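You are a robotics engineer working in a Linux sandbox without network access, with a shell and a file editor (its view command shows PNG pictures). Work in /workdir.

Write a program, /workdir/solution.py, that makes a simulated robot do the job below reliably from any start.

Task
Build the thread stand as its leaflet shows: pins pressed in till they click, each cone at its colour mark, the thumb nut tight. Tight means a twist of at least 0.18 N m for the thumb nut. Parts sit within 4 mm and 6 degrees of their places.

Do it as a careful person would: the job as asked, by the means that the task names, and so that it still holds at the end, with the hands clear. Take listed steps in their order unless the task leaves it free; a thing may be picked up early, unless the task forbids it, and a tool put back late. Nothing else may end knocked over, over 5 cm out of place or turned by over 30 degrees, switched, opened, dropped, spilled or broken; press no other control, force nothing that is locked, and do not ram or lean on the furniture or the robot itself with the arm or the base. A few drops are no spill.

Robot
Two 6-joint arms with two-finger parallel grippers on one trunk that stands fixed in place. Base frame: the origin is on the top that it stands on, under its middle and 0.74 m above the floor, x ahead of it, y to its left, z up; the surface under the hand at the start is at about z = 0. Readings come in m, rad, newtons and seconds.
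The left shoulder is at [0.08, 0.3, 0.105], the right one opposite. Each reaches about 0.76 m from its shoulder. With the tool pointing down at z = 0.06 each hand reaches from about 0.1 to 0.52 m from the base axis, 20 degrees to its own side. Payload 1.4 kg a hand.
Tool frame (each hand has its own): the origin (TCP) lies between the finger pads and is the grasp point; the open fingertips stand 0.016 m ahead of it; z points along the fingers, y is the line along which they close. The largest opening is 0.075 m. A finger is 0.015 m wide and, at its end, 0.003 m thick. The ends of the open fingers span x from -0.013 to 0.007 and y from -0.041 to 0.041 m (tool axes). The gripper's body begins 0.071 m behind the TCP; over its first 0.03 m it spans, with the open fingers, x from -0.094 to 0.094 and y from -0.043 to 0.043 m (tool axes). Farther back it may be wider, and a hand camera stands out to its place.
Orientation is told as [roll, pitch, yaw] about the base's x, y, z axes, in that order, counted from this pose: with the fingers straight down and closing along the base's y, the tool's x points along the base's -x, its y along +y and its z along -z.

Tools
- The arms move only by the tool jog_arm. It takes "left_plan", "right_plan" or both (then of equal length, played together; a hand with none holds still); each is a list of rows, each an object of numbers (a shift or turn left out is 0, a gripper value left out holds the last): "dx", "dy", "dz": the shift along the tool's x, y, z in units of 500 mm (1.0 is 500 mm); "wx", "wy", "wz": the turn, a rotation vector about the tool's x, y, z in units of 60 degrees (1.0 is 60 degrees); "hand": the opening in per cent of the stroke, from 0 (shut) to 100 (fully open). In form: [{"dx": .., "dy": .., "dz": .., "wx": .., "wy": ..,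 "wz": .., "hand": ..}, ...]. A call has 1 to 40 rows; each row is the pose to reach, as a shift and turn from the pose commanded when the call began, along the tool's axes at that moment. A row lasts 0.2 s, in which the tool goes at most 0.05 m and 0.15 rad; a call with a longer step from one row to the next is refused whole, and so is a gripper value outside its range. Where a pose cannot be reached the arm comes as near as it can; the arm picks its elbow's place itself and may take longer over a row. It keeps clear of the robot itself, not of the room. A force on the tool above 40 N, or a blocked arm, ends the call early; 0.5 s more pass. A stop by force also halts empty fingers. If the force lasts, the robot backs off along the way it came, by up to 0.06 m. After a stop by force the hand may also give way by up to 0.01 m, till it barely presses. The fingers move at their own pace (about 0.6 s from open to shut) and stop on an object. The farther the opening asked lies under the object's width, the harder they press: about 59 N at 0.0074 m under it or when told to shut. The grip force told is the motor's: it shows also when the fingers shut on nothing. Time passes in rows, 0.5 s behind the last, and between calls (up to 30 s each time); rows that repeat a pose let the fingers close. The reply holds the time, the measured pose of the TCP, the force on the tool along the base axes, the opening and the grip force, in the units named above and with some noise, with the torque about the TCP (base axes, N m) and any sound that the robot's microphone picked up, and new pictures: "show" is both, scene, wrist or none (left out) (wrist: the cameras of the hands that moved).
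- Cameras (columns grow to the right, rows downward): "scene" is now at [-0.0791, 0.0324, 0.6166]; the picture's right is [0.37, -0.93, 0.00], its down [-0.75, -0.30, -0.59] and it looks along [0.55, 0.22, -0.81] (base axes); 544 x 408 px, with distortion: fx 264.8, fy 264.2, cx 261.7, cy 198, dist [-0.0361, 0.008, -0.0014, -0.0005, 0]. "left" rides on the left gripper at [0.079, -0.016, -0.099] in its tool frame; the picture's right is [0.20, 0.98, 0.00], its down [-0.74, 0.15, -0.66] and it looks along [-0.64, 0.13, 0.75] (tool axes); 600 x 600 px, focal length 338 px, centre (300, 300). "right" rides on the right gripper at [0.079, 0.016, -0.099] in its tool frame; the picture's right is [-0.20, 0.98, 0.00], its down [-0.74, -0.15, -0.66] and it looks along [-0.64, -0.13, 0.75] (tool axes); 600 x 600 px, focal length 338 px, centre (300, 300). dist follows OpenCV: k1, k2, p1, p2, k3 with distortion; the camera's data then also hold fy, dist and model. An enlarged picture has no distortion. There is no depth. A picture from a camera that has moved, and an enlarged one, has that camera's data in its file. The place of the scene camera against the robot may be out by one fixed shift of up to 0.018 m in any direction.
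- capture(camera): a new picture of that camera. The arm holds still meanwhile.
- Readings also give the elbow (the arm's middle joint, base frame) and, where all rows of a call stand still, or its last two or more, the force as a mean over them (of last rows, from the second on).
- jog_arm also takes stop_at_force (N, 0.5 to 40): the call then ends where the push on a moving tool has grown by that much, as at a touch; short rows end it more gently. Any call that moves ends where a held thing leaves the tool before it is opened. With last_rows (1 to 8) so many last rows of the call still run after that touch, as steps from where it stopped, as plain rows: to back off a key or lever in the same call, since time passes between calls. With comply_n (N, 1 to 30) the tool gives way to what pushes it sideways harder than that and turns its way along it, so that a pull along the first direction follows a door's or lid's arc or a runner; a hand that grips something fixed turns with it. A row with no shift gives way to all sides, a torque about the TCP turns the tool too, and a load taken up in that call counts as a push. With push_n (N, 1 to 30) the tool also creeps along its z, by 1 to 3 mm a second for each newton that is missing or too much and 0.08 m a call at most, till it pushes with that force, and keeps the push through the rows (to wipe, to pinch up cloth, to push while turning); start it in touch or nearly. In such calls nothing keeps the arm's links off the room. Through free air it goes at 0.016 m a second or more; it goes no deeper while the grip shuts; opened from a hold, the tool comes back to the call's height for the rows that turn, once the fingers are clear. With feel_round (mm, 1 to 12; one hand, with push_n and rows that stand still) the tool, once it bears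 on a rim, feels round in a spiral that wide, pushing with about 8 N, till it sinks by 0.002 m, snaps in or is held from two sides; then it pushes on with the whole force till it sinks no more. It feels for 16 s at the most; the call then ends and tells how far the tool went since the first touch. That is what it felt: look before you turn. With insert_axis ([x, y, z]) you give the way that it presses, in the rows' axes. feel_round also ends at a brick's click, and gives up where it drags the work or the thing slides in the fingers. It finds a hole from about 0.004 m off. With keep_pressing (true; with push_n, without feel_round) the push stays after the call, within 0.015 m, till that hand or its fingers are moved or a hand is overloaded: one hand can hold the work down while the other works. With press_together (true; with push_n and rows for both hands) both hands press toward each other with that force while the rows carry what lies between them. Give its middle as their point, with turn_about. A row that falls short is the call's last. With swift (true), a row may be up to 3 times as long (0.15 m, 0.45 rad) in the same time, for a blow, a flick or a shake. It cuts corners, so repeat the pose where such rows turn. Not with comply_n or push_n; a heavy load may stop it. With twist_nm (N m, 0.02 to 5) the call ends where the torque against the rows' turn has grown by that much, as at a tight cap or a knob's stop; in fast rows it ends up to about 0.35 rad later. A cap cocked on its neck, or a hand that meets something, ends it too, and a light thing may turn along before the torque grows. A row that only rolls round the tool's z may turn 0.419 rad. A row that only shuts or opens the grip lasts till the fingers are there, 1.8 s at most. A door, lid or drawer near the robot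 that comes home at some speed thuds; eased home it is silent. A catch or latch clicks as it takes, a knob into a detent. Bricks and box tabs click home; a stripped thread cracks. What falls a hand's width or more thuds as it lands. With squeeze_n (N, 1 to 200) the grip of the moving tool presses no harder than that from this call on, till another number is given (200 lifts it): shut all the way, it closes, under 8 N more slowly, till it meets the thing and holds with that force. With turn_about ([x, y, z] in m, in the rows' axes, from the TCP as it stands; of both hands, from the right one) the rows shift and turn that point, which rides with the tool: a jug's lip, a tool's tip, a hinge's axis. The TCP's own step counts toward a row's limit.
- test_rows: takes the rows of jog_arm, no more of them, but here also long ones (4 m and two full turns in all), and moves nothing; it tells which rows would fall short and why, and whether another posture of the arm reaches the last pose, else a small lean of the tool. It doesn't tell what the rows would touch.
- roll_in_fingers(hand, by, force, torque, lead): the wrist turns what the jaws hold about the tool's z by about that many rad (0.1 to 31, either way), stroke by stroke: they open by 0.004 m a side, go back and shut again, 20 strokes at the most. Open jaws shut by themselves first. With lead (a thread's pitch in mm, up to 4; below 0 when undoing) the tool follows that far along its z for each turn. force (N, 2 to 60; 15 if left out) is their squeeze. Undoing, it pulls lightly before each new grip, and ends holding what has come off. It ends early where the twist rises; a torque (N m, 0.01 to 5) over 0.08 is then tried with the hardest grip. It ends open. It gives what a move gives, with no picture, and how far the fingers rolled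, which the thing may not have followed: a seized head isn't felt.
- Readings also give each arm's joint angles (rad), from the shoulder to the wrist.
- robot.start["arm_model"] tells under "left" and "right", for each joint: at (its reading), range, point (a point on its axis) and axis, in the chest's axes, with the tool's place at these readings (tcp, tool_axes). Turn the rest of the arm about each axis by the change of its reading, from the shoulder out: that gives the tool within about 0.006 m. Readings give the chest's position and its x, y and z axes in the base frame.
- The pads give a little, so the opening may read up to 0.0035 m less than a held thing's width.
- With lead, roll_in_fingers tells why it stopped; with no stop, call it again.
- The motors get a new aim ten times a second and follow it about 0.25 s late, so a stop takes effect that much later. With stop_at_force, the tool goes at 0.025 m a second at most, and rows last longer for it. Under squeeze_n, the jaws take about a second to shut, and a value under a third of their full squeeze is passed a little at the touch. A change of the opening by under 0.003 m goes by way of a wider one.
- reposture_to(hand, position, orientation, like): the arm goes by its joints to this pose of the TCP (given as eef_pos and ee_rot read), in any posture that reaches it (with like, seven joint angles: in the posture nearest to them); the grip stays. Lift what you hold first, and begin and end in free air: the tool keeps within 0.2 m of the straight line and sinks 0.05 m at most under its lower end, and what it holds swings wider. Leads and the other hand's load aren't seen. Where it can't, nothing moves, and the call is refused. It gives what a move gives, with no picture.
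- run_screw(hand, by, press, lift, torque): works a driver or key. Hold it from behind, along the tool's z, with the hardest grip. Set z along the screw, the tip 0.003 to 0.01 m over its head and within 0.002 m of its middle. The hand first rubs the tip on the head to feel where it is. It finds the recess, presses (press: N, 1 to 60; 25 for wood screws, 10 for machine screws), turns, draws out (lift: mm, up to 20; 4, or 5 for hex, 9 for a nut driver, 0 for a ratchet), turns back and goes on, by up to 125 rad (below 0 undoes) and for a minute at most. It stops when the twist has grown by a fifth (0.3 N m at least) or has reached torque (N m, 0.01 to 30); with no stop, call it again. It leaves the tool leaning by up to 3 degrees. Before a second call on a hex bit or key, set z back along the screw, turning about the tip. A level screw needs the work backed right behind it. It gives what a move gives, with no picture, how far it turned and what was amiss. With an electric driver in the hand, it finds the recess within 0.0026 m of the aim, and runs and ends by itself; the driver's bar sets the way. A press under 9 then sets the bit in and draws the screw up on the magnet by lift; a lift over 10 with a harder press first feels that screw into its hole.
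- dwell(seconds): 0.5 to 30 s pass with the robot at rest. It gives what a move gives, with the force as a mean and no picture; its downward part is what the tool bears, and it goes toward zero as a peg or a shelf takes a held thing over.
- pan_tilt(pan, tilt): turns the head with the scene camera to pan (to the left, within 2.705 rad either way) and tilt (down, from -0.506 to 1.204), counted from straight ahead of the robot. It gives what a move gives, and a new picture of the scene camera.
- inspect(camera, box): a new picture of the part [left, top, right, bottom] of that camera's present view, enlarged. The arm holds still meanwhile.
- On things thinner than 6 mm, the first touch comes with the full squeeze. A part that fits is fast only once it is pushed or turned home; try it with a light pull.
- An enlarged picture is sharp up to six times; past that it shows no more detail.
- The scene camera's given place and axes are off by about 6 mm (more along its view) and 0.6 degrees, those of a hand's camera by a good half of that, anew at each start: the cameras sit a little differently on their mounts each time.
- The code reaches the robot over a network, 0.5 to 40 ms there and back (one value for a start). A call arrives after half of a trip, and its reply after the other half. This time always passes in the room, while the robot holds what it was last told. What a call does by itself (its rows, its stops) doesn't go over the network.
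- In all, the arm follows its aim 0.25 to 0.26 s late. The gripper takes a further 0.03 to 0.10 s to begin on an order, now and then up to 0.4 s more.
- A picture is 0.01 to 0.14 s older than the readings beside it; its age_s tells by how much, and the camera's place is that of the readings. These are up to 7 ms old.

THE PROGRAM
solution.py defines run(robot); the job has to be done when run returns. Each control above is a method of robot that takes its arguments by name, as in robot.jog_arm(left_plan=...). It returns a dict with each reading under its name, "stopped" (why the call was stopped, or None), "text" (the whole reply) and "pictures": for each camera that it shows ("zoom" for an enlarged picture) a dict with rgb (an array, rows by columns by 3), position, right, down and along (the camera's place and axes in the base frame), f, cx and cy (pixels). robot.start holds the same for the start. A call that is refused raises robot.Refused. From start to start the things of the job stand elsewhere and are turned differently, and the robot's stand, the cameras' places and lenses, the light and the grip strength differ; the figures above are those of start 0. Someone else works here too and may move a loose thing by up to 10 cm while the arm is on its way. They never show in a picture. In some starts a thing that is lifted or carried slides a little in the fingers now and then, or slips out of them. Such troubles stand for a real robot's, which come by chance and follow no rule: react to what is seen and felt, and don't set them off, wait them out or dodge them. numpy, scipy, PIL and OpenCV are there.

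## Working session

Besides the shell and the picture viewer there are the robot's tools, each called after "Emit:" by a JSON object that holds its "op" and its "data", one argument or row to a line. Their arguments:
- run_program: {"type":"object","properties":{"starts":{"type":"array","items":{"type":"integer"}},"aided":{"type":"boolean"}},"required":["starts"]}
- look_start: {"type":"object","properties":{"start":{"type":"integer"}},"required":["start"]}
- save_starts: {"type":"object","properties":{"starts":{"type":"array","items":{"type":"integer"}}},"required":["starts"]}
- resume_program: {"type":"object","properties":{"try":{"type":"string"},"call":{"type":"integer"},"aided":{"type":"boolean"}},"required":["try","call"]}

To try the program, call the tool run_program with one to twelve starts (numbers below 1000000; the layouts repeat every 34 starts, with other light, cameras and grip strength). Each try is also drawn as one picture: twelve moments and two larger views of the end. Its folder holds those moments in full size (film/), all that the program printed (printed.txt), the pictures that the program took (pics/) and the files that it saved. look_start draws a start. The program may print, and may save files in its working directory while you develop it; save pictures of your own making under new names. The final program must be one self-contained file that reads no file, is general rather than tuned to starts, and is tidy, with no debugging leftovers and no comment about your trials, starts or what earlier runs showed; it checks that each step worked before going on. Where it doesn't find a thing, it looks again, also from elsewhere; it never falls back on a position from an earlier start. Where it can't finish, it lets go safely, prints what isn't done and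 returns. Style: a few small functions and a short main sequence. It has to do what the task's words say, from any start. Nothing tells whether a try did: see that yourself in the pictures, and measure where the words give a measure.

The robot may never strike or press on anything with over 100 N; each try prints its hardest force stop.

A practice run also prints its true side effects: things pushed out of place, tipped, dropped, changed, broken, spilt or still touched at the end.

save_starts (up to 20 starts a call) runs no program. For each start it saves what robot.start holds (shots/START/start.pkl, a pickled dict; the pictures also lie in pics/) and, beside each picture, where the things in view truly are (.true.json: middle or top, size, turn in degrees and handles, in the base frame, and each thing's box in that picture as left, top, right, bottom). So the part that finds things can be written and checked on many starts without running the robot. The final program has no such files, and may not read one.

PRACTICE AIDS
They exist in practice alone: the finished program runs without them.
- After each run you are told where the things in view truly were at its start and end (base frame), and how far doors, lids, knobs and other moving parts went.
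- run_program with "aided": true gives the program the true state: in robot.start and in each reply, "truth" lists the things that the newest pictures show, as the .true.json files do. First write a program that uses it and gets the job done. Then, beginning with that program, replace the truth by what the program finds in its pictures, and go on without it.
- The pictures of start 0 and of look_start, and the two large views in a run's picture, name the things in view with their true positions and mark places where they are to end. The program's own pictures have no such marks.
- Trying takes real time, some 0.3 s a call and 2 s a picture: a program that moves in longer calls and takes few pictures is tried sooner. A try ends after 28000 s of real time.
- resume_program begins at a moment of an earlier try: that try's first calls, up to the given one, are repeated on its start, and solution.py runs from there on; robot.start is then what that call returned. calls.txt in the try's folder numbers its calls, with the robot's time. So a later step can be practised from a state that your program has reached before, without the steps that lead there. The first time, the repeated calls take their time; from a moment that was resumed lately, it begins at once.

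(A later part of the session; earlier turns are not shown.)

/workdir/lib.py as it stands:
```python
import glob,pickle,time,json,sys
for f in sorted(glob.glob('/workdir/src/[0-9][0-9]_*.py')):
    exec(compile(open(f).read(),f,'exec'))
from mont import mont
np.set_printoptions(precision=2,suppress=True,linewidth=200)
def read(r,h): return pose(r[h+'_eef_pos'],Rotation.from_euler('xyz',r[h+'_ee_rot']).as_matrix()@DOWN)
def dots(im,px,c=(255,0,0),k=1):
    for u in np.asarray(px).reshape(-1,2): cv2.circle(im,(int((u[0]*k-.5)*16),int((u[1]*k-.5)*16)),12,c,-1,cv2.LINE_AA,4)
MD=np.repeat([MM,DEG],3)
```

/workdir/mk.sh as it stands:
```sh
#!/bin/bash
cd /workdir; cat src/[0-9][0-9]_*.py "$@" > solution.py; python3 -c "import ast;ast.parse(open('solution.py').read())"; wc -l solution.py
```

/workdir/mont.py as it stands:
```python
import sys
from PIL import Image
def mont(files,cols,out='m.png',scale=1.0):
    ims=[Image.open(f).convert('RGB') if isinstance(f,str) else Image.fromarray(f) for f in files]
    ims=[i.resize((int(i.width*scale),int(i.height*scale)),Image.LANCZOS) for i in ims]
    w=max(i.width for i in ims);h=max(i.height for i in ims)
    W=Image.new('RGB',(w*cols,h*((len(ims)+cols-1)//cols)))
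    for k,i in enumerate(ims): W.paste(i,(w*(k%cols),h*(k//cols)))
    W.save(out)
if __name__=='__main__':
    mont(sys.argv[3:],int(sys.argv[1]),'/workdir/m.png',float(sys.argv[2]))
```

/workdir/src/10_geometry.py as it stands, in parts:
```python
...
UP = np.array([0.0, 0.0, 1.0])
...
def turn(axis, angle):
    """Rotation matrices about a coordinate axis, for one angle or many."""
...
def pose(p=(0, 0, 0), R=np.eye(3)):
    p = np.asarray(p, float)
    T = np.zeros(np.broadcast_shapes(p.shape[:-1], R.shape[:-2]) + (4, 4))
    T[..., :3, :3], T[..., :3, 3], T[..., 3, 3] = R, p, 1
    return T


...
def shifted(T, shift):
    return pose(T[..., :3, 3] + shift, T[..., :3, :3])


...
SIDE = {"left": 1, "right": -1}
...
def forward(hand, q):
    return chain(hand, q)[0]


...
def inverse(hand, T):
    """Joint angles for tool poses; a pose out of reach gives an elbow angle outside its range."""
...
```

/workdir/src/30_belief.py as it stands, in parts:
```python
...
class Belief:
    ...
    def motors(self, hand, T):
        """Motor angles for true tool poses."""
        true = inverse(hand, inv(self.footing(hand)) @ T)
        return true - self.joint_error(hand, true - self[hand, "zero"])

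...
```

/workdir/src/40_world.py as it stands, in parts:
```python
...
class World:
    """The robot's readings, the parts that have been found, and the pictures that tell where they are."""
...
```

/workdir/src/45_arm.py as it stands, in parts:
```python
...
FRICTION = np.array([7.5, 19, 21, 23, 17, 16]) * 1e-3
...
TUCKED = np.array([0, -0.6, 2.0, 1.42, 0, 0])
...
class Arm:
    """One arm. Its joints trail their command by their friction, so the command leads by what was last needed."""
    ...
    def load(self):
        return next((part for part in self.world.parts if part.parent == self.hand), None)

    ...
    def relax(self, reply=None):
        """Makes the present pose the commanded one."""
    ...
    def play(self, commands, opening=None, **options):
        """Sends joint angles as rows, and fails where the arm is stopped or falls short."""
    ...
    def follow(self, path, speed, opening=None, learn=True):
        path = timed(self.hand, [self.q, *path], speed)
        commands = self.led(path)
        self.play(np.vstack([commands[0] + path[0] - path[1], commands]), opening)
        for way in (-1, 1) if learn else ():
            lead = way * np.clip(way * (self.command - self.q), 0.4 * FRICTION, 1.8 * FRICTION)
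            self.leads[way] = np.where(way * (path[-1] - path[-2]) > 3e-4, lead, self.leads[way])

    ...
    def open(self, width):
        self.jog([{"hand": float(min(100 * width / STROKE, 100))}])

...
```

Emit:
{"op": "run_program", "data": {
  "starts": [2],
  "aided": true
}}

```text
start 2: the program ran to its end; ended at 135 s after 70 calls; force stops 0; side effects: ts pin0 is still touched; picture: runs/010_start2/film.png
truly, at the start (base frame, m): thread stand base middle [0.36, 0.055, 0.018], turned -90.0 degrees; cone dish middle [0.136, 0.467, 0.007], turned -25.0 degrees; cone holder middle [0.242, 0.062, 0.02], turned -137.0 degrees; yellow thread cone middle [0.458, 0.38, 0.067], turned 90.0 degrees; cone dish middle [0.283, 0.286, 0.019], turned 32.0 degrees; cone holder middle [0.46, -0.3, 0.036], turned -162.0 degrees; green thread cone middle [0.428, 0.554, 0.055], turned 24.0 degrees; cone dish middle [0.379, 0.302, 0.019], turned 135.0 degrees; cone holder middle [0.316, -0.372, 0.036], turned 169.0 degrees; red thread cone middle [0.454, 0.457, 0.067], turned 75.0 degrees; cone dish middle [0.48, 0.116, 0.007], turned -168.0 degrees; cone holder middle [0.256, -0.115, 0.02], turned -32.0 degrees; blue thread cone middle [0.468, 0.259, 0.067], turned 55.0 degrees; steel mast middle [0.48, -0.355, 0.117], turned -90.0 degrees; thread guide bar middle [0.37, -0.168, 0.028], turned 0.0 degrees; spool pin middle [0.405, -0.22, 0.052], turned 90.0 degrees
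truly, at the end (base frame, m): thread stand base middle [0.36, 0.055, 0.018], turned -90.0 degrees; cone dish middle [0.136, 0.467, 0.007], turned -25.0 degrees; cone holder middle [0.242, 0.062, 0.02], turned -137.0 degrees; yellow thread cone middle [0.458, 0.38, 0.067], turned 90.0 degrees; cone dish middle [0.283, 0.286, 0.019], turned 32.0 degrees; cone holder middle [0.46, -0.3, 0.036], turned -162.0 degrees; green thread cone middle [0.428, 0.554, 0.055], turned 24.0 degrees; cone dish middle [0.379, 0.302, 0.019], turned 135.0 degrees; cone holder middle [0.316, -0.372, 0.036], turned 169.0 degrees; red thread cone middle [0.454, 0.457, 0.067], turned 75.0 degrees; cone dish middle [0.48, 0.116, 0.007], turned -168.0 degrees; cone holder middle [0.256, -0.115, 0.02], turned -32.0 degrees; blue thread cone middle [0.468, 0.259, 0.067], turned 55.0 degrees; steel mast middle [0.48, -0.355, 0.117], turned -90.0 degrees; thread guide bar middle [0.37, -0.168, 0.028], turned 0.0 degrees; spool pin middle [0.368, 0.184, 0.055], turned 150.0 degrees
```

```bash
cd /workdir; awk '/\[.*\]$/ && !/see#/ {f=1} f' runs/010_start2/log.txt | sed 's/  */ /g' | cut -c1-170 | tail -75
```

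```text
 62.7 see#16 scene dish share 0.96 of 172 d [ 0.7 0.5 0.3 -0. 0.2 -0.1]
 62.7 see#17 scene mast share 0.80 of 104 d [ 0.2 0. -0.3 -0.1 0.1 -0.9]
 62.7 travel right
 75.3 travel left
 79.9 see#18 left nut share 0.63 of 56 d [ 3.8 3.1 -2.4 0.3 -1.1 1.8]
 79.9 take right pin
 79.9 travel left
 84.8 reach_for right pin
 84.8 travel right
 90.5 see#19 right rack share 0.82 of 44 d [ 1.6 -2.4 -1.3 -0.6 -0.2 -0.3]
 90.5 see#19 right pin share 0.90 of 73 d [ 0.2 0. 0.4 0.1 -0. -0. ]
 92.4 slide [ 15.2 -0.8 -15.2] miss [ 1. -1.2 2.3] lead [-10.2 12.4 21.9 -27.2 13.3 -13.8] F [-0.7 2.4 5. ] w 31.7
 92.4 see#20 right rack share 0.79 of 42 d [ 0.5 0.8 0. 0. -0.1 0.2]
 92.4 see#20 right pin share 0.89 of 73 d [-0. 0.1 0.1 0. 0. 0. ]
 94.2 slide [ 12.3 -0.3 -16.5] miss [-0. 0.5 0.3] lead [ -9.2 13.2 19.1 -23.6 13.7 -12.5] F [-0.5 1.4 4.7] w 31.7
 94.2 grasp right pin
 95.1 shut w 6.5 57.6
 97.2 slide [ 0. 0. 35.] miss [2.8 0.2 5.3] lead [ -0.4 -22.6 -32.2 23.6 -2.8 2. ] F [ 0.1 0. -5.4] w 6.5
 97.2 see#21 right pin share 0.96 of 82 d [ 0.2 -0.4 -1.9 -0.1 -0.7 -0. ]
 97.2 travel right
 103.0 slide [ 2.1 -0.7 -17.1] miss [0.2 1.6 0.9] lead [ -8.1 14. 16.9 -28.2 14.1 -3. ] F [0.3 1.2 3.5] w 6.4
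 104.0 slide [0.2 1.6 0.9] miss [ 2.2 -1.4 -1. ] lead [ 3.3 16. -21.3 -27.6 13.4 9.6] F [ -5.7 -11. -4.3] w 6.4
 104.9 slide [ 2.2 -1.4 -1. ] miss [-0.8 1.8 -0.4] lead [ -6.7 17.6 -19.7 17.6 -12.9 -8.2] F [-5.8 -7.3 -3.2] w 6.4
 105.8 slide [-0.8 1.8 -0.4] miss [ 1.7 -0.9 -0.1] lead [ 0.5 18.6 15.4 -26.6 13. 10.2] F [1.6 2.1 3.9] w 6.4
 106.7 slide [ 1.7 -0.9 -0.1] miss [-0.7 1.4 0.3] lead [ -5.1 19.6 -22.9 15.4 -9.6 -11.3] F [-6.6 -9.8 -3.8] w 6.4
 106.7 see#22 right base share 0.90 of 36 d [ 1. 3.4 5.8 0.2 0.2 -0.2]
 106.7 see#22 right pin share 0.85 of 82 d [ 0.2 -0.1 -0.1 0.1 -0.2 0.1]
 106.7 rel [-1.7 2.5 5.2 0.1 0.4 -0.1]
 106.7 see#23 scene base share 0.97 of 77 d [-0.3 -0.5 0.1 0. 0.1 -0.1]
 106.7 see#23 scene pin share 0.83 of 62 d [-2.3 -0.1 1.7 0.1 1.4 0. ]
 106.7 rel [-5. 2.6 7.2 0.2 1.8 -0. ]
 110.3 slide [ 3.4 1.3 -3.2] miss [ 0.6 -1.8 2.8] lead [ -7.7 -26.8 18.5 -23.3 1.4 -10.2] F [ 8.1 11.7 4.7] w 6.4
 111.2 slide [ 0.6 -1.8 2.8] miss [-0.3 -0.4 3.5] lead [ -8.2 -33. 16.8 20. -8. 9.9] F [5.9 8.5 0.5] w 6.4
 112.2 slide [-0.3 -0.4 3.5] miss [0.1 0.1 0.3] lead [ -7.8 -40.3 -8.3 5.3 11.2 -9.2] F [-2.6 -2. -4.9] w 6.4
 113.1 slide [0.1 0.1 0.3] miss [ 1.1 -1.5 -0. ] lead [ -0.2 -41.2 30.6 -33.5 -7.8 9.8] F [ 7.6 11.4 2.5] w 6.4
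 114.0 slide [ 1.1 -1.5 -0. ] miss [-0.2 -0.7 4.4] lead [ -7.9 -34.7 12.3 -11. 9.8 -2.6] F [ 7.3 12.4 2.9] w 6.4
 114.0 see#24 right base share 1.00 of 37 d [-0.1 -0.1 1.1 -0.1 0. -0. ]
 114.0 see#24 right pin share 0.80 of 71 d [ 0. -0. -0.1 0. 0.1 -0. ]
 114.0 rel [ 0.8 0.2 -1.5 0. -0.1 0. ]
 114.0 see#25 scene base share 0.99 of 83 d [-0.1 -0.1 0.1 0. 0. -0. ]
 114.0 see#25 scene pin share 0.95 of 60 d [-0.4 0.1 0.1 -0. 0.1 0. ]
 114.0 rel [ 0.2 0.3 -1.4 0. 0. 0. ]
 115.3 slide [ 0.1 -0.3 3.4] miss [-0.3 0.1 3. ] lead [ -7.9 -35.6 -18. 19.9 -6.7 -0.4] F [ 2.3 4.8 -3.9] w 6.4
 116.2 slide [-0.3 0.1 3. ] miss [ 2.1 -1.3 2.9] lead [ -2.6 -35.1 -27.7 30.3 8.1 10.4] F [ 0.6 -0.1 -5.2] w 6.4
 117.2 slide [ 2.1 -1.3 2.9] miss [0.8 2. 0.3] lead [ -6.9 -35.8 -20.9 13.9 -7.1 9.7] F [-1.5 -1.2 -4.9] w 6.4
 118.2 slide [0.8 2. 0.3] miss [2.1 1.1 0.5] lead [ 0.8 -36. 18.8 -27. -7.2 -7.7] F [5.7 9.5 1.9] w 6.4
 119.1 slide [2.1 1.1 0.5] miss [0.1 0.9 0.6] lead [ -6. -32.8 15. -26.8 -5.3 9.9] F [6.2 9.6 1.5] w 6.4
 119.1 rel [-1. -0.3 1.4 0. 0.1 -0. ]
 120.8 slide [ 0.1 0.9 -6.4] miss [ 1. -0.4 -1.4] lead [ -0.8 11.7 20. -32.6 -2.6 1.4] F [3. 3.1 4.4] w 6.4
 120.8 rel [-0.1 1.1 -3.6 0. 0. 0.2]
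 123.5 push [-0. -0. -4.] miss [1.5 0.1 3.1] lead [-1.9 28.7 5.9 59. -2.8 0.1] F [-0.1 1.2 2.3] tau*10 [ 3.7 -13.9 -11.8 -5.9 0.6 0.3]
 123.5 rel [-1. 1.3 -7.7 0. 0.1 0.2]
 126.7 ! heard snap
 126.7 push [ -0. -0. -10.] miss [2.1 0.7 6.5] lead [ -2.8 65.2 32.8 131. -4.5 0.5] F [1.3 0.7 8.7] tau*10 [ -3.7 -48.5 -35.9 -13.8 -0.3 -0.5]
 126.7 rel [ -2.4 1.5 -15.1 -0. 0.6 0.2]
 130.0 push [ -0. -0. -16.] miss [4.2 2.6 2.2] lead [ -4.1 119.8 55.8 195.7 -7.1 2.3] F [-4.6 -7.2 13.5] tau*10 [ 0.1 -72.8 -32.5 0. 1.2 0.1]
 130.0 rel [ -5.2 2.2 -18.4 -0.1 0.7 0.3]
 134.0 ! stopped stopped in row 15 (right hand): the arm was blocked; the commanded pose is now the measured one
 134.0 ! stops so far 1
 134.0 ! stopped in row 15 (right hand) the arm was blocked; the commanded pose is now the measured one
 134.7 ! stops so far 1
 134.7 Traceback (most recent call last):
 File "solution.py", line 1557, in run
 z=point(inv(seat()),W.where(p)[:3,3])[2];a.push(goal(z-.001,off),-F*UP,tip());rel()
 ~~~~~~^^^^^^^^^^^^^^^^^^^^^^^^^^^^^^
 File "solution.py", line 1506, in push
 _push(s,T,F,*a,**k);r=ST['reply'];w=np.r_[r[s.hand+'_ft_force'],r[s.hand+'_ft_torque']]
 ~~~~~^^^^^^^^^^^^^^
 File "solution.py", line 1102, in push
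 self.play(np.vstack([ramp, aim + np.outer((-1) ** np.arange(shakes), FRICTION * [1, 1, -1, 1, -1, 1]).repeat(2, 0), aim]))
 ~~~~~~~~~^^^^^^^^^^^^^^^^^^^^^^^^^^^^^^^^^^^^^^^^^^^^^^^^^^^^^^^^^^^^^^^^^^^^^^^^^^^^^^^^^^^^^^^^^^^^^^^^^^^^^^^^^^^^^^^^^
 File "solution.py", line 1039, in play
 raise Stopped(f"the {self.hand} arm was stopped: {reply['stopped'] or 'out of reach'}")
<run_path>.Stopped: the right arm was stopped: stopped in row 15 (right hand): the arm was blocked; the commanded pose is now the measured one
```

```bash
cd /workdir; python3 mont.py 3 0.85 runs/010_start2/ov/{014,015,016,017,018,020,022,023,024}.jpg
cat > dev/t2.py <<'EOF'
def run(robot):
    W=World(robot);W.arms={h:Arm(W,h) for h in SIDE};rng=np.random.default_rng(1);out=[]
    for h,a in W.arms.items():
        a.relax();T=a.tool;a.follow([a.motors(pose(T[:3,3]+.05*UP,turn(1,-.2)@T[:3,:3])),TUCKED],.8,learn=False)
    S=FRICTION*[1,1,-1,1,-1,1];alt=lambda a,b,n,r:np.repeat(np.r_[np.linspace(a,b,n)*(-1)**np.arange(n)],r)
    P=dict(A=alt(1.9,.7,6,2),B=alt(2.6,1,10,1),C=alt(1.3,.5,6,2),D=alt(1.8,.8,10,1),G=alt(1.5,1.5,6,1),H=alt(2,2,6,1),I=alt(1.2,1.2,4,2),J=alt(1.6,.6,8,2))
    for h,q0 in(('right',[1.0,.3,1.5,.9,.2,.3]),('left',[-.9,.5,1.1,.8,-.3,.8])):
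        a=W.arms[h];a.follow([np.array(q0)],.8);T0=forward(h,q0)
        for n in range(5):
            for k,p in P.items():
                q=inverse(h,shifted(T0,rng.normal(size=3)*.003));a.play(q+np.outer(np.r_[p,0],S));out.append((h,k,q,a.q.copy()))
            q=inverse(h,T0);a.play(q+np.outer(np.r_[P['A'],0],S));path=inverse(h,shifted(T0,-np.outer(np.linspace(0,.008,6),UP)))
            a.play(path+.9*FRICTION*np.clip((path[-1]-path[0])/.003,-1,1));out.append((h,'E',path[-1],a.q.copy()))
        a.follow([TUCKED],.8)
    pickle.dump(out,open('out.pkl','wb'))
EOF
./mk.sh dev/trace.py dev/t2.py
```

```text
1532 solution.py
```

View /workdir/m.png

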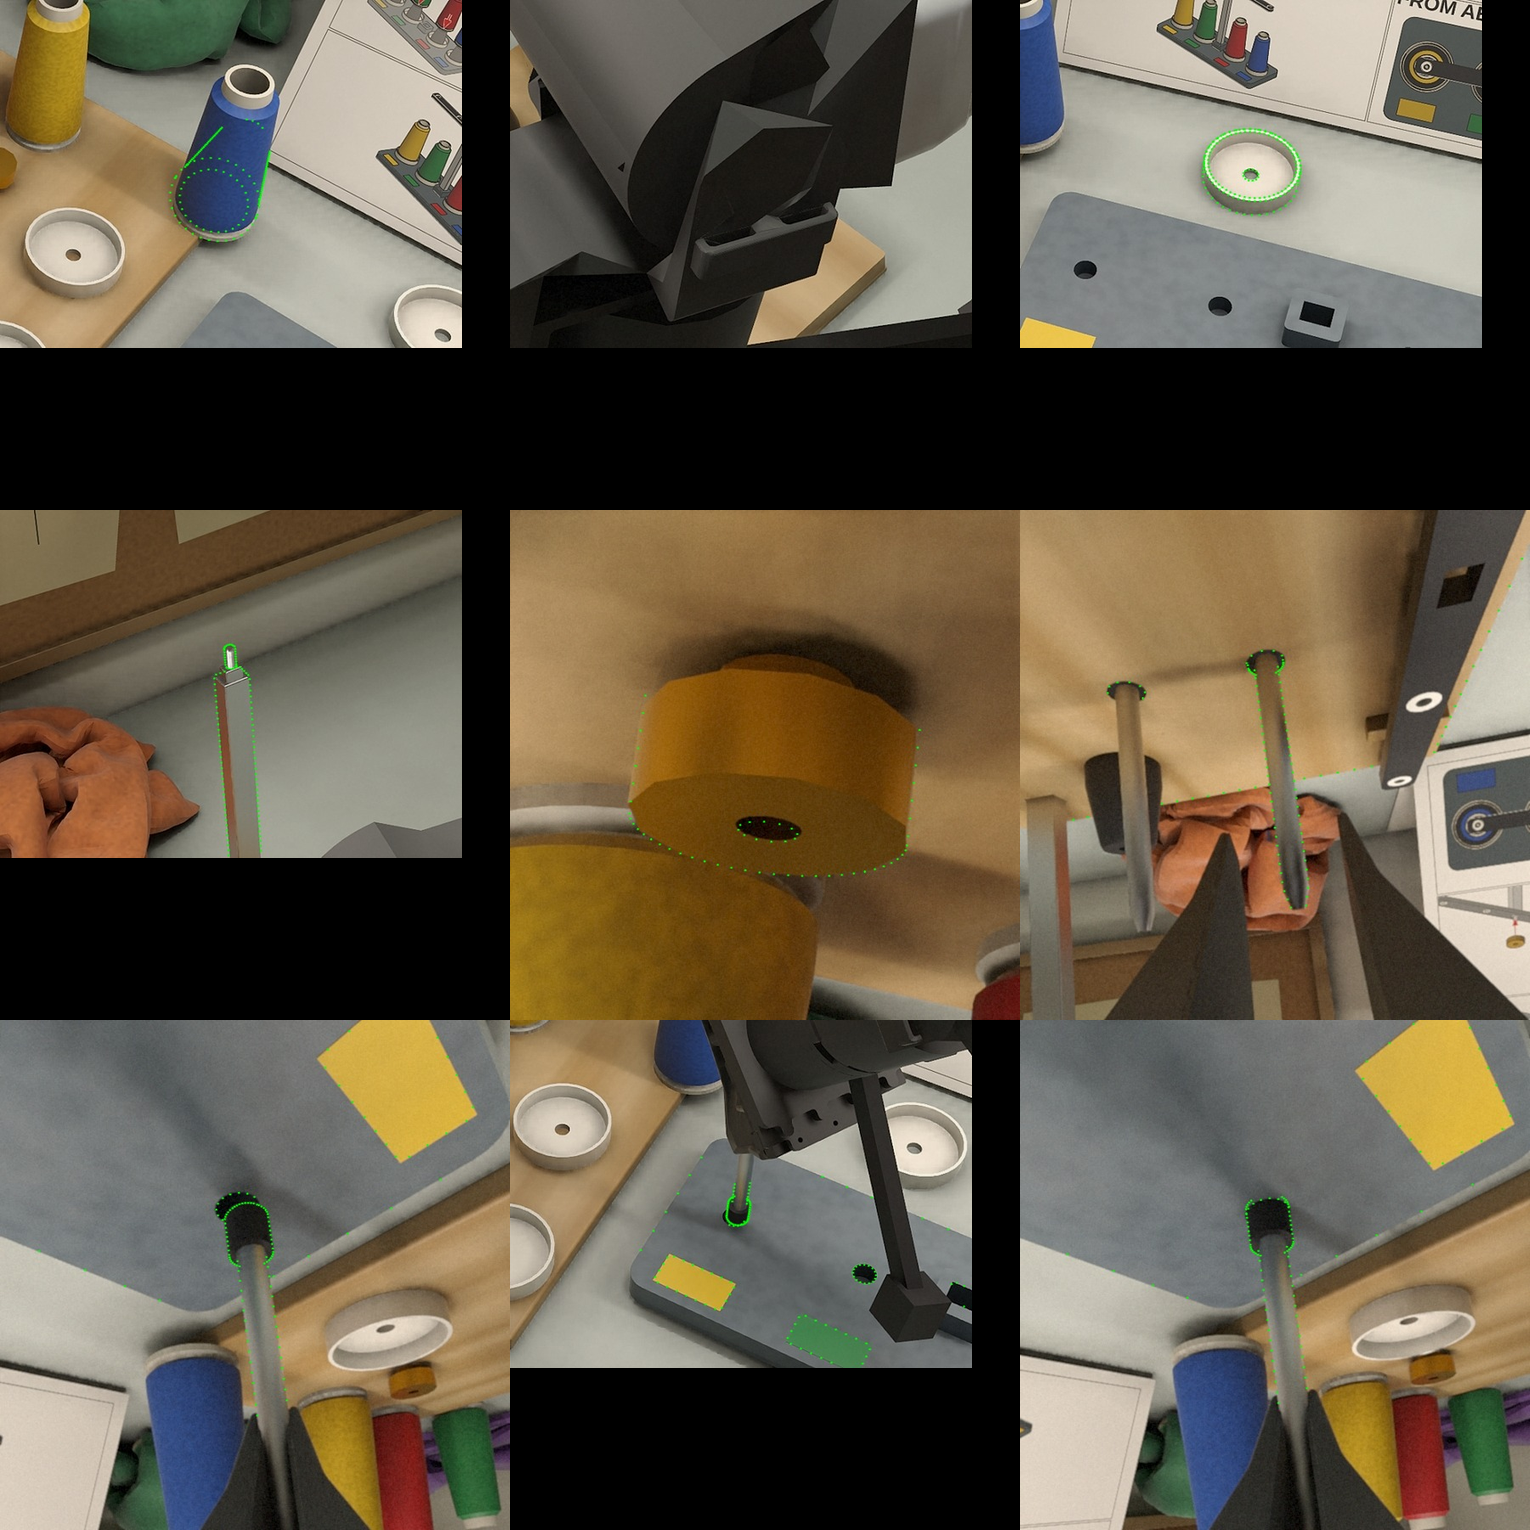

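Emit:
{"op": "run_program", "data": {
  "starts": [2,15],
  "aided": true
}}

```text
start 2: the program ran to its end; ended at 289 s after 108 calls; force stops 0; side effects: none; picture: runs/011_start2/film.png
truly, at the start (base frame, m): thread stand base middle [0.36, 0.055, 0.018], turned -90.0 degrees; cone dish middle [0.136, 0.467, 0.007], turned -25.0 degrees; cone holder middle [0.242, 0.062, 0.02], turned -137.0 degrees; yellow thread cone middle [0.458, 0.38, 0.067], turned 90.0 degrees; cone dish middle [0.283, 0.286, 0.019], turned 32.0 degrees; cone holder middle [0.46, -0.3, 0.036], turned -162.0 degrees; green thread cone middle [0.428, 0.554, 0.055], turned 24.0 degrees; cone dish middle [0.379, 0.302, 0.019], turned 135.0 degrees; cone holder middle [0.316, -0.372, 0.036], turned 169.0 degrees; red thread cone middle [0.454, 0.457, 0.067], turned 75.0 degrees; cone dish middle [0.48, 0.116, 0.007], turned -168.0 degrees; cone holder middle [0.256, -0.115, 0.02], turned -32.0 degrees; blue thread cone middle [0.468, 0.259, 0.067], turned 55.0 degrees; steel mast middle [0.48, -0.355, 0.117], turned -90.0 degrees; thread guide bar middle [0.37, -0.168, 0.028], turned 0.0 degrees; spool pin middle [0.405, -0.22, 0.052], turned 90.0 degrees
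truly, at the end (base frame, m): thread stand base middle [0.36, 0.055, 0.018], turned -90.0 degrees; cone dish middle [0.136, 0.467, 0.007], turned -25.0 degrees; cone holder middle [0.242, 0.062, 0.02], turned -137.0 degrees; yellow thread cone middle [0.458, 0.38, 0.067], turned 90.0 degrees; cone dish middle [0.283, 0.286, 0.019], turned 32.0 degrees; cone holder middle [0.46, -0.3, 0.036], turned -162.0 degrees; green thread cone middle [0.428, 0.554, 0.055], turned 24.0 degrees; cone dish middle [0.379, 0.302, 0.019], turned 135.0 degrees; cone holder middle [0.316, -0.372, 0.036], turned 169.0 degrees; red thread cone middle [0.454, 0.457, 0.067], turned 75.0 degrees; cone dish middle [0.48, 0.116, 0.007], turned -168.0 degrees; cone holder middle [0.256, -0.115, 0.02], turned -32.0 degrees; blue thread cone middle [0.468, 0.259, 0.067], turned 55.0 degrees; steel mast middle [0.48, -0.355, 0.117], turned -90.0 degrees; thread guide bar middle [0.37, -0.168, 0.028], turned 0.0 degrees; spool pin middle [0.405, -0.22, 0.052], turned 90.0 degrees

start 15: the program ran to its end; ended at 291 s after 108 calls; force stops 0; side effects: none; picture: runs/011_start15/film.png
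truly, at the start (base frame, m): thread stand base middle [0.393, 0.054, 0.018], turned -86.0 degrees; cone dish middle [0.187, 0.346, 0.007], turned 175.0 degrees; cone holder middle [0.454, -0.46, 0.015], turned -165.0 degrees; yellow thread cone middle [0.45, 0.394, 0.067], turned 133.0 degrees; cone dish middle [0.367, 0.307, 0.019], turned 19.0 degrees; cone holder middle [0.277, -0.23, 0.036], turned -88.0 degrees; green thread cone middle [0.368, 0.468, 0.067], turned 90.0 degrees; cone dish middle [0.116, 0.004, 0.007], turned 5.0 degrees; cone holder middle [0.2, -0.369, 0.02], turned 73.0 degrees; red thread cone middle [0.508, 0.549, 0.055], turned -115.0 degrees; cone dish middle [0.176, 0.471, 0.007], turned -156.0 degrees; cone holder middle [0.336, -0.382, 0.036], turned 17.0 degrees; blue thread cone middle [0.458, 0.292, 0.067], turned 90.0 degrees; steel mast middle [0.48, -0.355, 0.117], turned -90.0 degrees; thread guide bar middle [0.37, -0.168, 0.028], turned 0.0 degrees; spool pin middle [0.405, -0.22, 0.052], turned 90.0 degrees
truly, at the end (base frame, m): thread stand base middle [0.393, 0.054, 0.018], turned -86.0 degrees; cone dish middle [0.187, 0.346, 0.007], turned 175.0 degrees; cone holder middle [0.454, -0.46, 0.015], turned -165.0 degrees; yellow thread cone middle [0.45, 0.394, 0.067], turned 133.0 degrees; cone dish middle [0.367, 0.307, 0.019], turned 19.0 degrees; cone holder middle [0.277, -0.23, 0.036], turned -88.0 degrees; green thread cone middle [0.368, 0.468, 0.067], turned 90.0 degrees; cone dish middle [0.116, 0.004, 0.007], turned 5.0 degrees; cone holder middle [0.2, -0.369, 0.02], turned 73.0 degrees; red thread cone middle [0.508, 0.549, 0.055], turned -115.0 degrees; cone dish middle [0.176, 0.471, 0.007], turned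 -156.0 degrees; cone holder middle [0.336, -0.382, 0.036], turned 17.0 degrees; blue thread cone middle [0.458, 0.292, 0.067], turned 90.0 degrees; steel mast middle [0.48, -0.355, 0.117], turned -90.0 degrees; thread guide bar middle [0.37, -0.168, 0.028], turned 0.0 degrees; spool pin middle [0.405, -0.22, 0.052], turned 90.0 degrees
```

```bash
cd /workdir; python3 - <<'EOF'
from lib import *
np.set_printoptions(precision=1)
for s in(2,15):
  o=pickle.load(open(f'runs/011_start{s}/out.pkl','rb'))
  for h in SIDE:
    for k in 'ABCDGHIJE':
        E=np.array([np.r_[(forward(h,b)-forward(h,a))[:3,3],b-a]*1e3 for hh,kk,a,b in o if hh==h and kk==k]);print(s,h[0],k,E.mean(0)[:3],E.std(0)[:3],E.mean(0)[3:])
EOF
```

```text
2 l A [-0.3 -0.2 -3.8] [0.5 0.6 1.8] [ 0.1  4.4  4.6 -1.8 -1.9 -1. ]
2 l B [ 0.2  0.2 -8.4] [0.3 0.7 5.1] [ 1.3 12.9  4.2  1.9 -2.2 -1.1]
2 l C [-0.2  0.2 -5.5] [0.7 0.7 5.9] [ 1.2  7.6  3.9  1.4 -4.3  0.7]
2 l D [ 0.3 -0.4 -2.4] [1.  0.6 4.4] [ 1.5  1.3  7.4 -7.5 -4.9  0.9]
2 l G [-0.7  0.3 -7.7] [0.9 0.9 4.6] [ 0.2 11.   3.9  4.5 -3.   0.2]
2 l H [-0.9 -0.  -3.5] [0.3 0.3 5.1] [-1.1  0.6 10.2 -5.5 -0.  -3.7]
2 l I [-0.7  0.2 -6. ] [0.6 0.4 4.8] [ 0.5  7.2  5.6  1.1 -3.8 -1.5]
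2 l J [ 0.   0.3 -4.2] [0.3 0.4 3.7] [ 1.   5.1  4.3 -0.5 -1.8 -1.2]
2 l E [-0.2  0.2 -6.4] [0.3 0.5 0.7] [ 0.7 12.4 -2.7  7.6 -2.4 -1.9]
2 r A [-0.5 -0.7 -3.7] [0.3 0.6 1.1] [ 0.9  4.1  7.  -3.  -2.3  0.9]
2 r B [-0.8 -1.1 -4.8] [0.6 0.5 1.8] [ 0.6  5.8  8.1 -1.8 -1.   0.2]
2 r C [-0.3 -0.2 -3.1] [0.5 0.7 3. ] [ 1.5  6.1  1.9  0.  -3.   0.9]
2 r D [-0.8 -0.6 -3.8] [1.  0.9 2.7] [ 2.2  8.1  0.8  4.1 -4.3  2.4]
2 r G [-0.6 -1.3 -3.6] [1.2 0.6 2.6] [ 0.3  3.   7.6 -1.  -2.1  0.4]
2 r H [-0.1 -0.5 -4.2] [0.8 0.8 1. ] [-0.2  5.3  7.6 -5.   0.1 -2.9]
2 r I [-0.5 -0.8 -3. ] [0.4 0.8 2.1] [ 0.3  2.8  6.5 -2.4 -0.1 -3.2]
2 r J [-0.7 -0.7 -2.3] [0.4 0.6 1.8] [ 0.6  2.2  4.6 -0.2 -0.5  0.7]
2 r E [ 0.1  0.  -1.5] [0.2 0.5 0.9] [ 0.6  4.  -0.5  0.5 -2.1  0.9]
15 l A [ 0.   0.1 -3.8] [0.4 0.6 2.4] [ 1.4  6.5  0.4  2.6 -3.8  1.1]
15 l B [-0.4  0.1 -7.4] [0.4 0.5 3.5] [ 0.6  9.7  6.3  0.5 -3.5 -0.1]
15 l C [ 0.1  0.5 -4.1] [0.7 0.3 5.6] [ 1.8  5.5  3.   1.4 -3.6  2. ]
15 l D [ 0.4  0.4 -3.5] [1.2 0.7 4.9] [ 2.2 -0.3 13.2 -9.1 -4.3  2.6]
15 l G [ 0.1  0.4 -6.3] [1.4 0.8 5.1] [ 1.3  9.8  2.4  3.  -2.2  0.6]
15 l H [-1.1  0.7 -3.6] [1.1 0.8 5.1] [-0.7 -0.8 11.3 -3.2  0.1 -3.3]
15 l I [-0.1  0.  -4. ] [0.8 0.9 2.6] [-0.1  5.2  3.5 -0.4 -0.1 -2.1]
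15 l J [ 0.  -0.1 -4.2] [0.4 0.9 3.2] [ 0.5  5.2  5.  -2.3 -1.9 -0.7]
15 l E [-0.3  0.2 -5.9] [0.4 0.2 2. ] [ 1.  10.5 -0.7  5.7 -3.1 -1.6]
15 r A [-0.7 -0.9 -3. ] [0.6 0.7 1.4] [ 0.6  3.3  5.2 -0.  -0.8 -1.5]
15 r B [-0.7 -1.2 -4.8] [0.6 0.5 1.1] [ 0.9  6.2  7.3 -0.6 -2.4  0.5]
15 r C [-0.1 -0.8 -4.1] [0.5 0.8 2.5] [ 0.2  4.8  7.4 -3.3 -3.1  1. ]
15 r D [-0.3 -0.5 -3.2] [1.3 0.5 2.9] [ 1.4  9.  -2.6  5.9 -4.3  2.5]
15 r G [-0.9 -2.1 -3.8] [0.4 1.  4.2] [ 0.1  4.   6.3  3.9 -2.4 -0.9]
15 r H [-0.  -1.5 -4.7] [0.5 0.4 1.1] [-0.8  5.7  7.7 -1.3 -2.3 -1.9]
15 r I [-1.  -1.3 -3.8] [0.9 0.3 1.8] [ 0.4  3.4  8.2 -0.7  0.1 -0.6]
15 r J [-0.8 -0.5 -2.2] [0.5 0.6 1.6] [ 1.4  2.6  3.8 -0.3 -1.  -0.4]
15 r E [-0.9 -1.4 -3.2] [0.3 0.3 1. ] [ 0.2  3.4  5.7  1.6 -0.4 -0.8]
```

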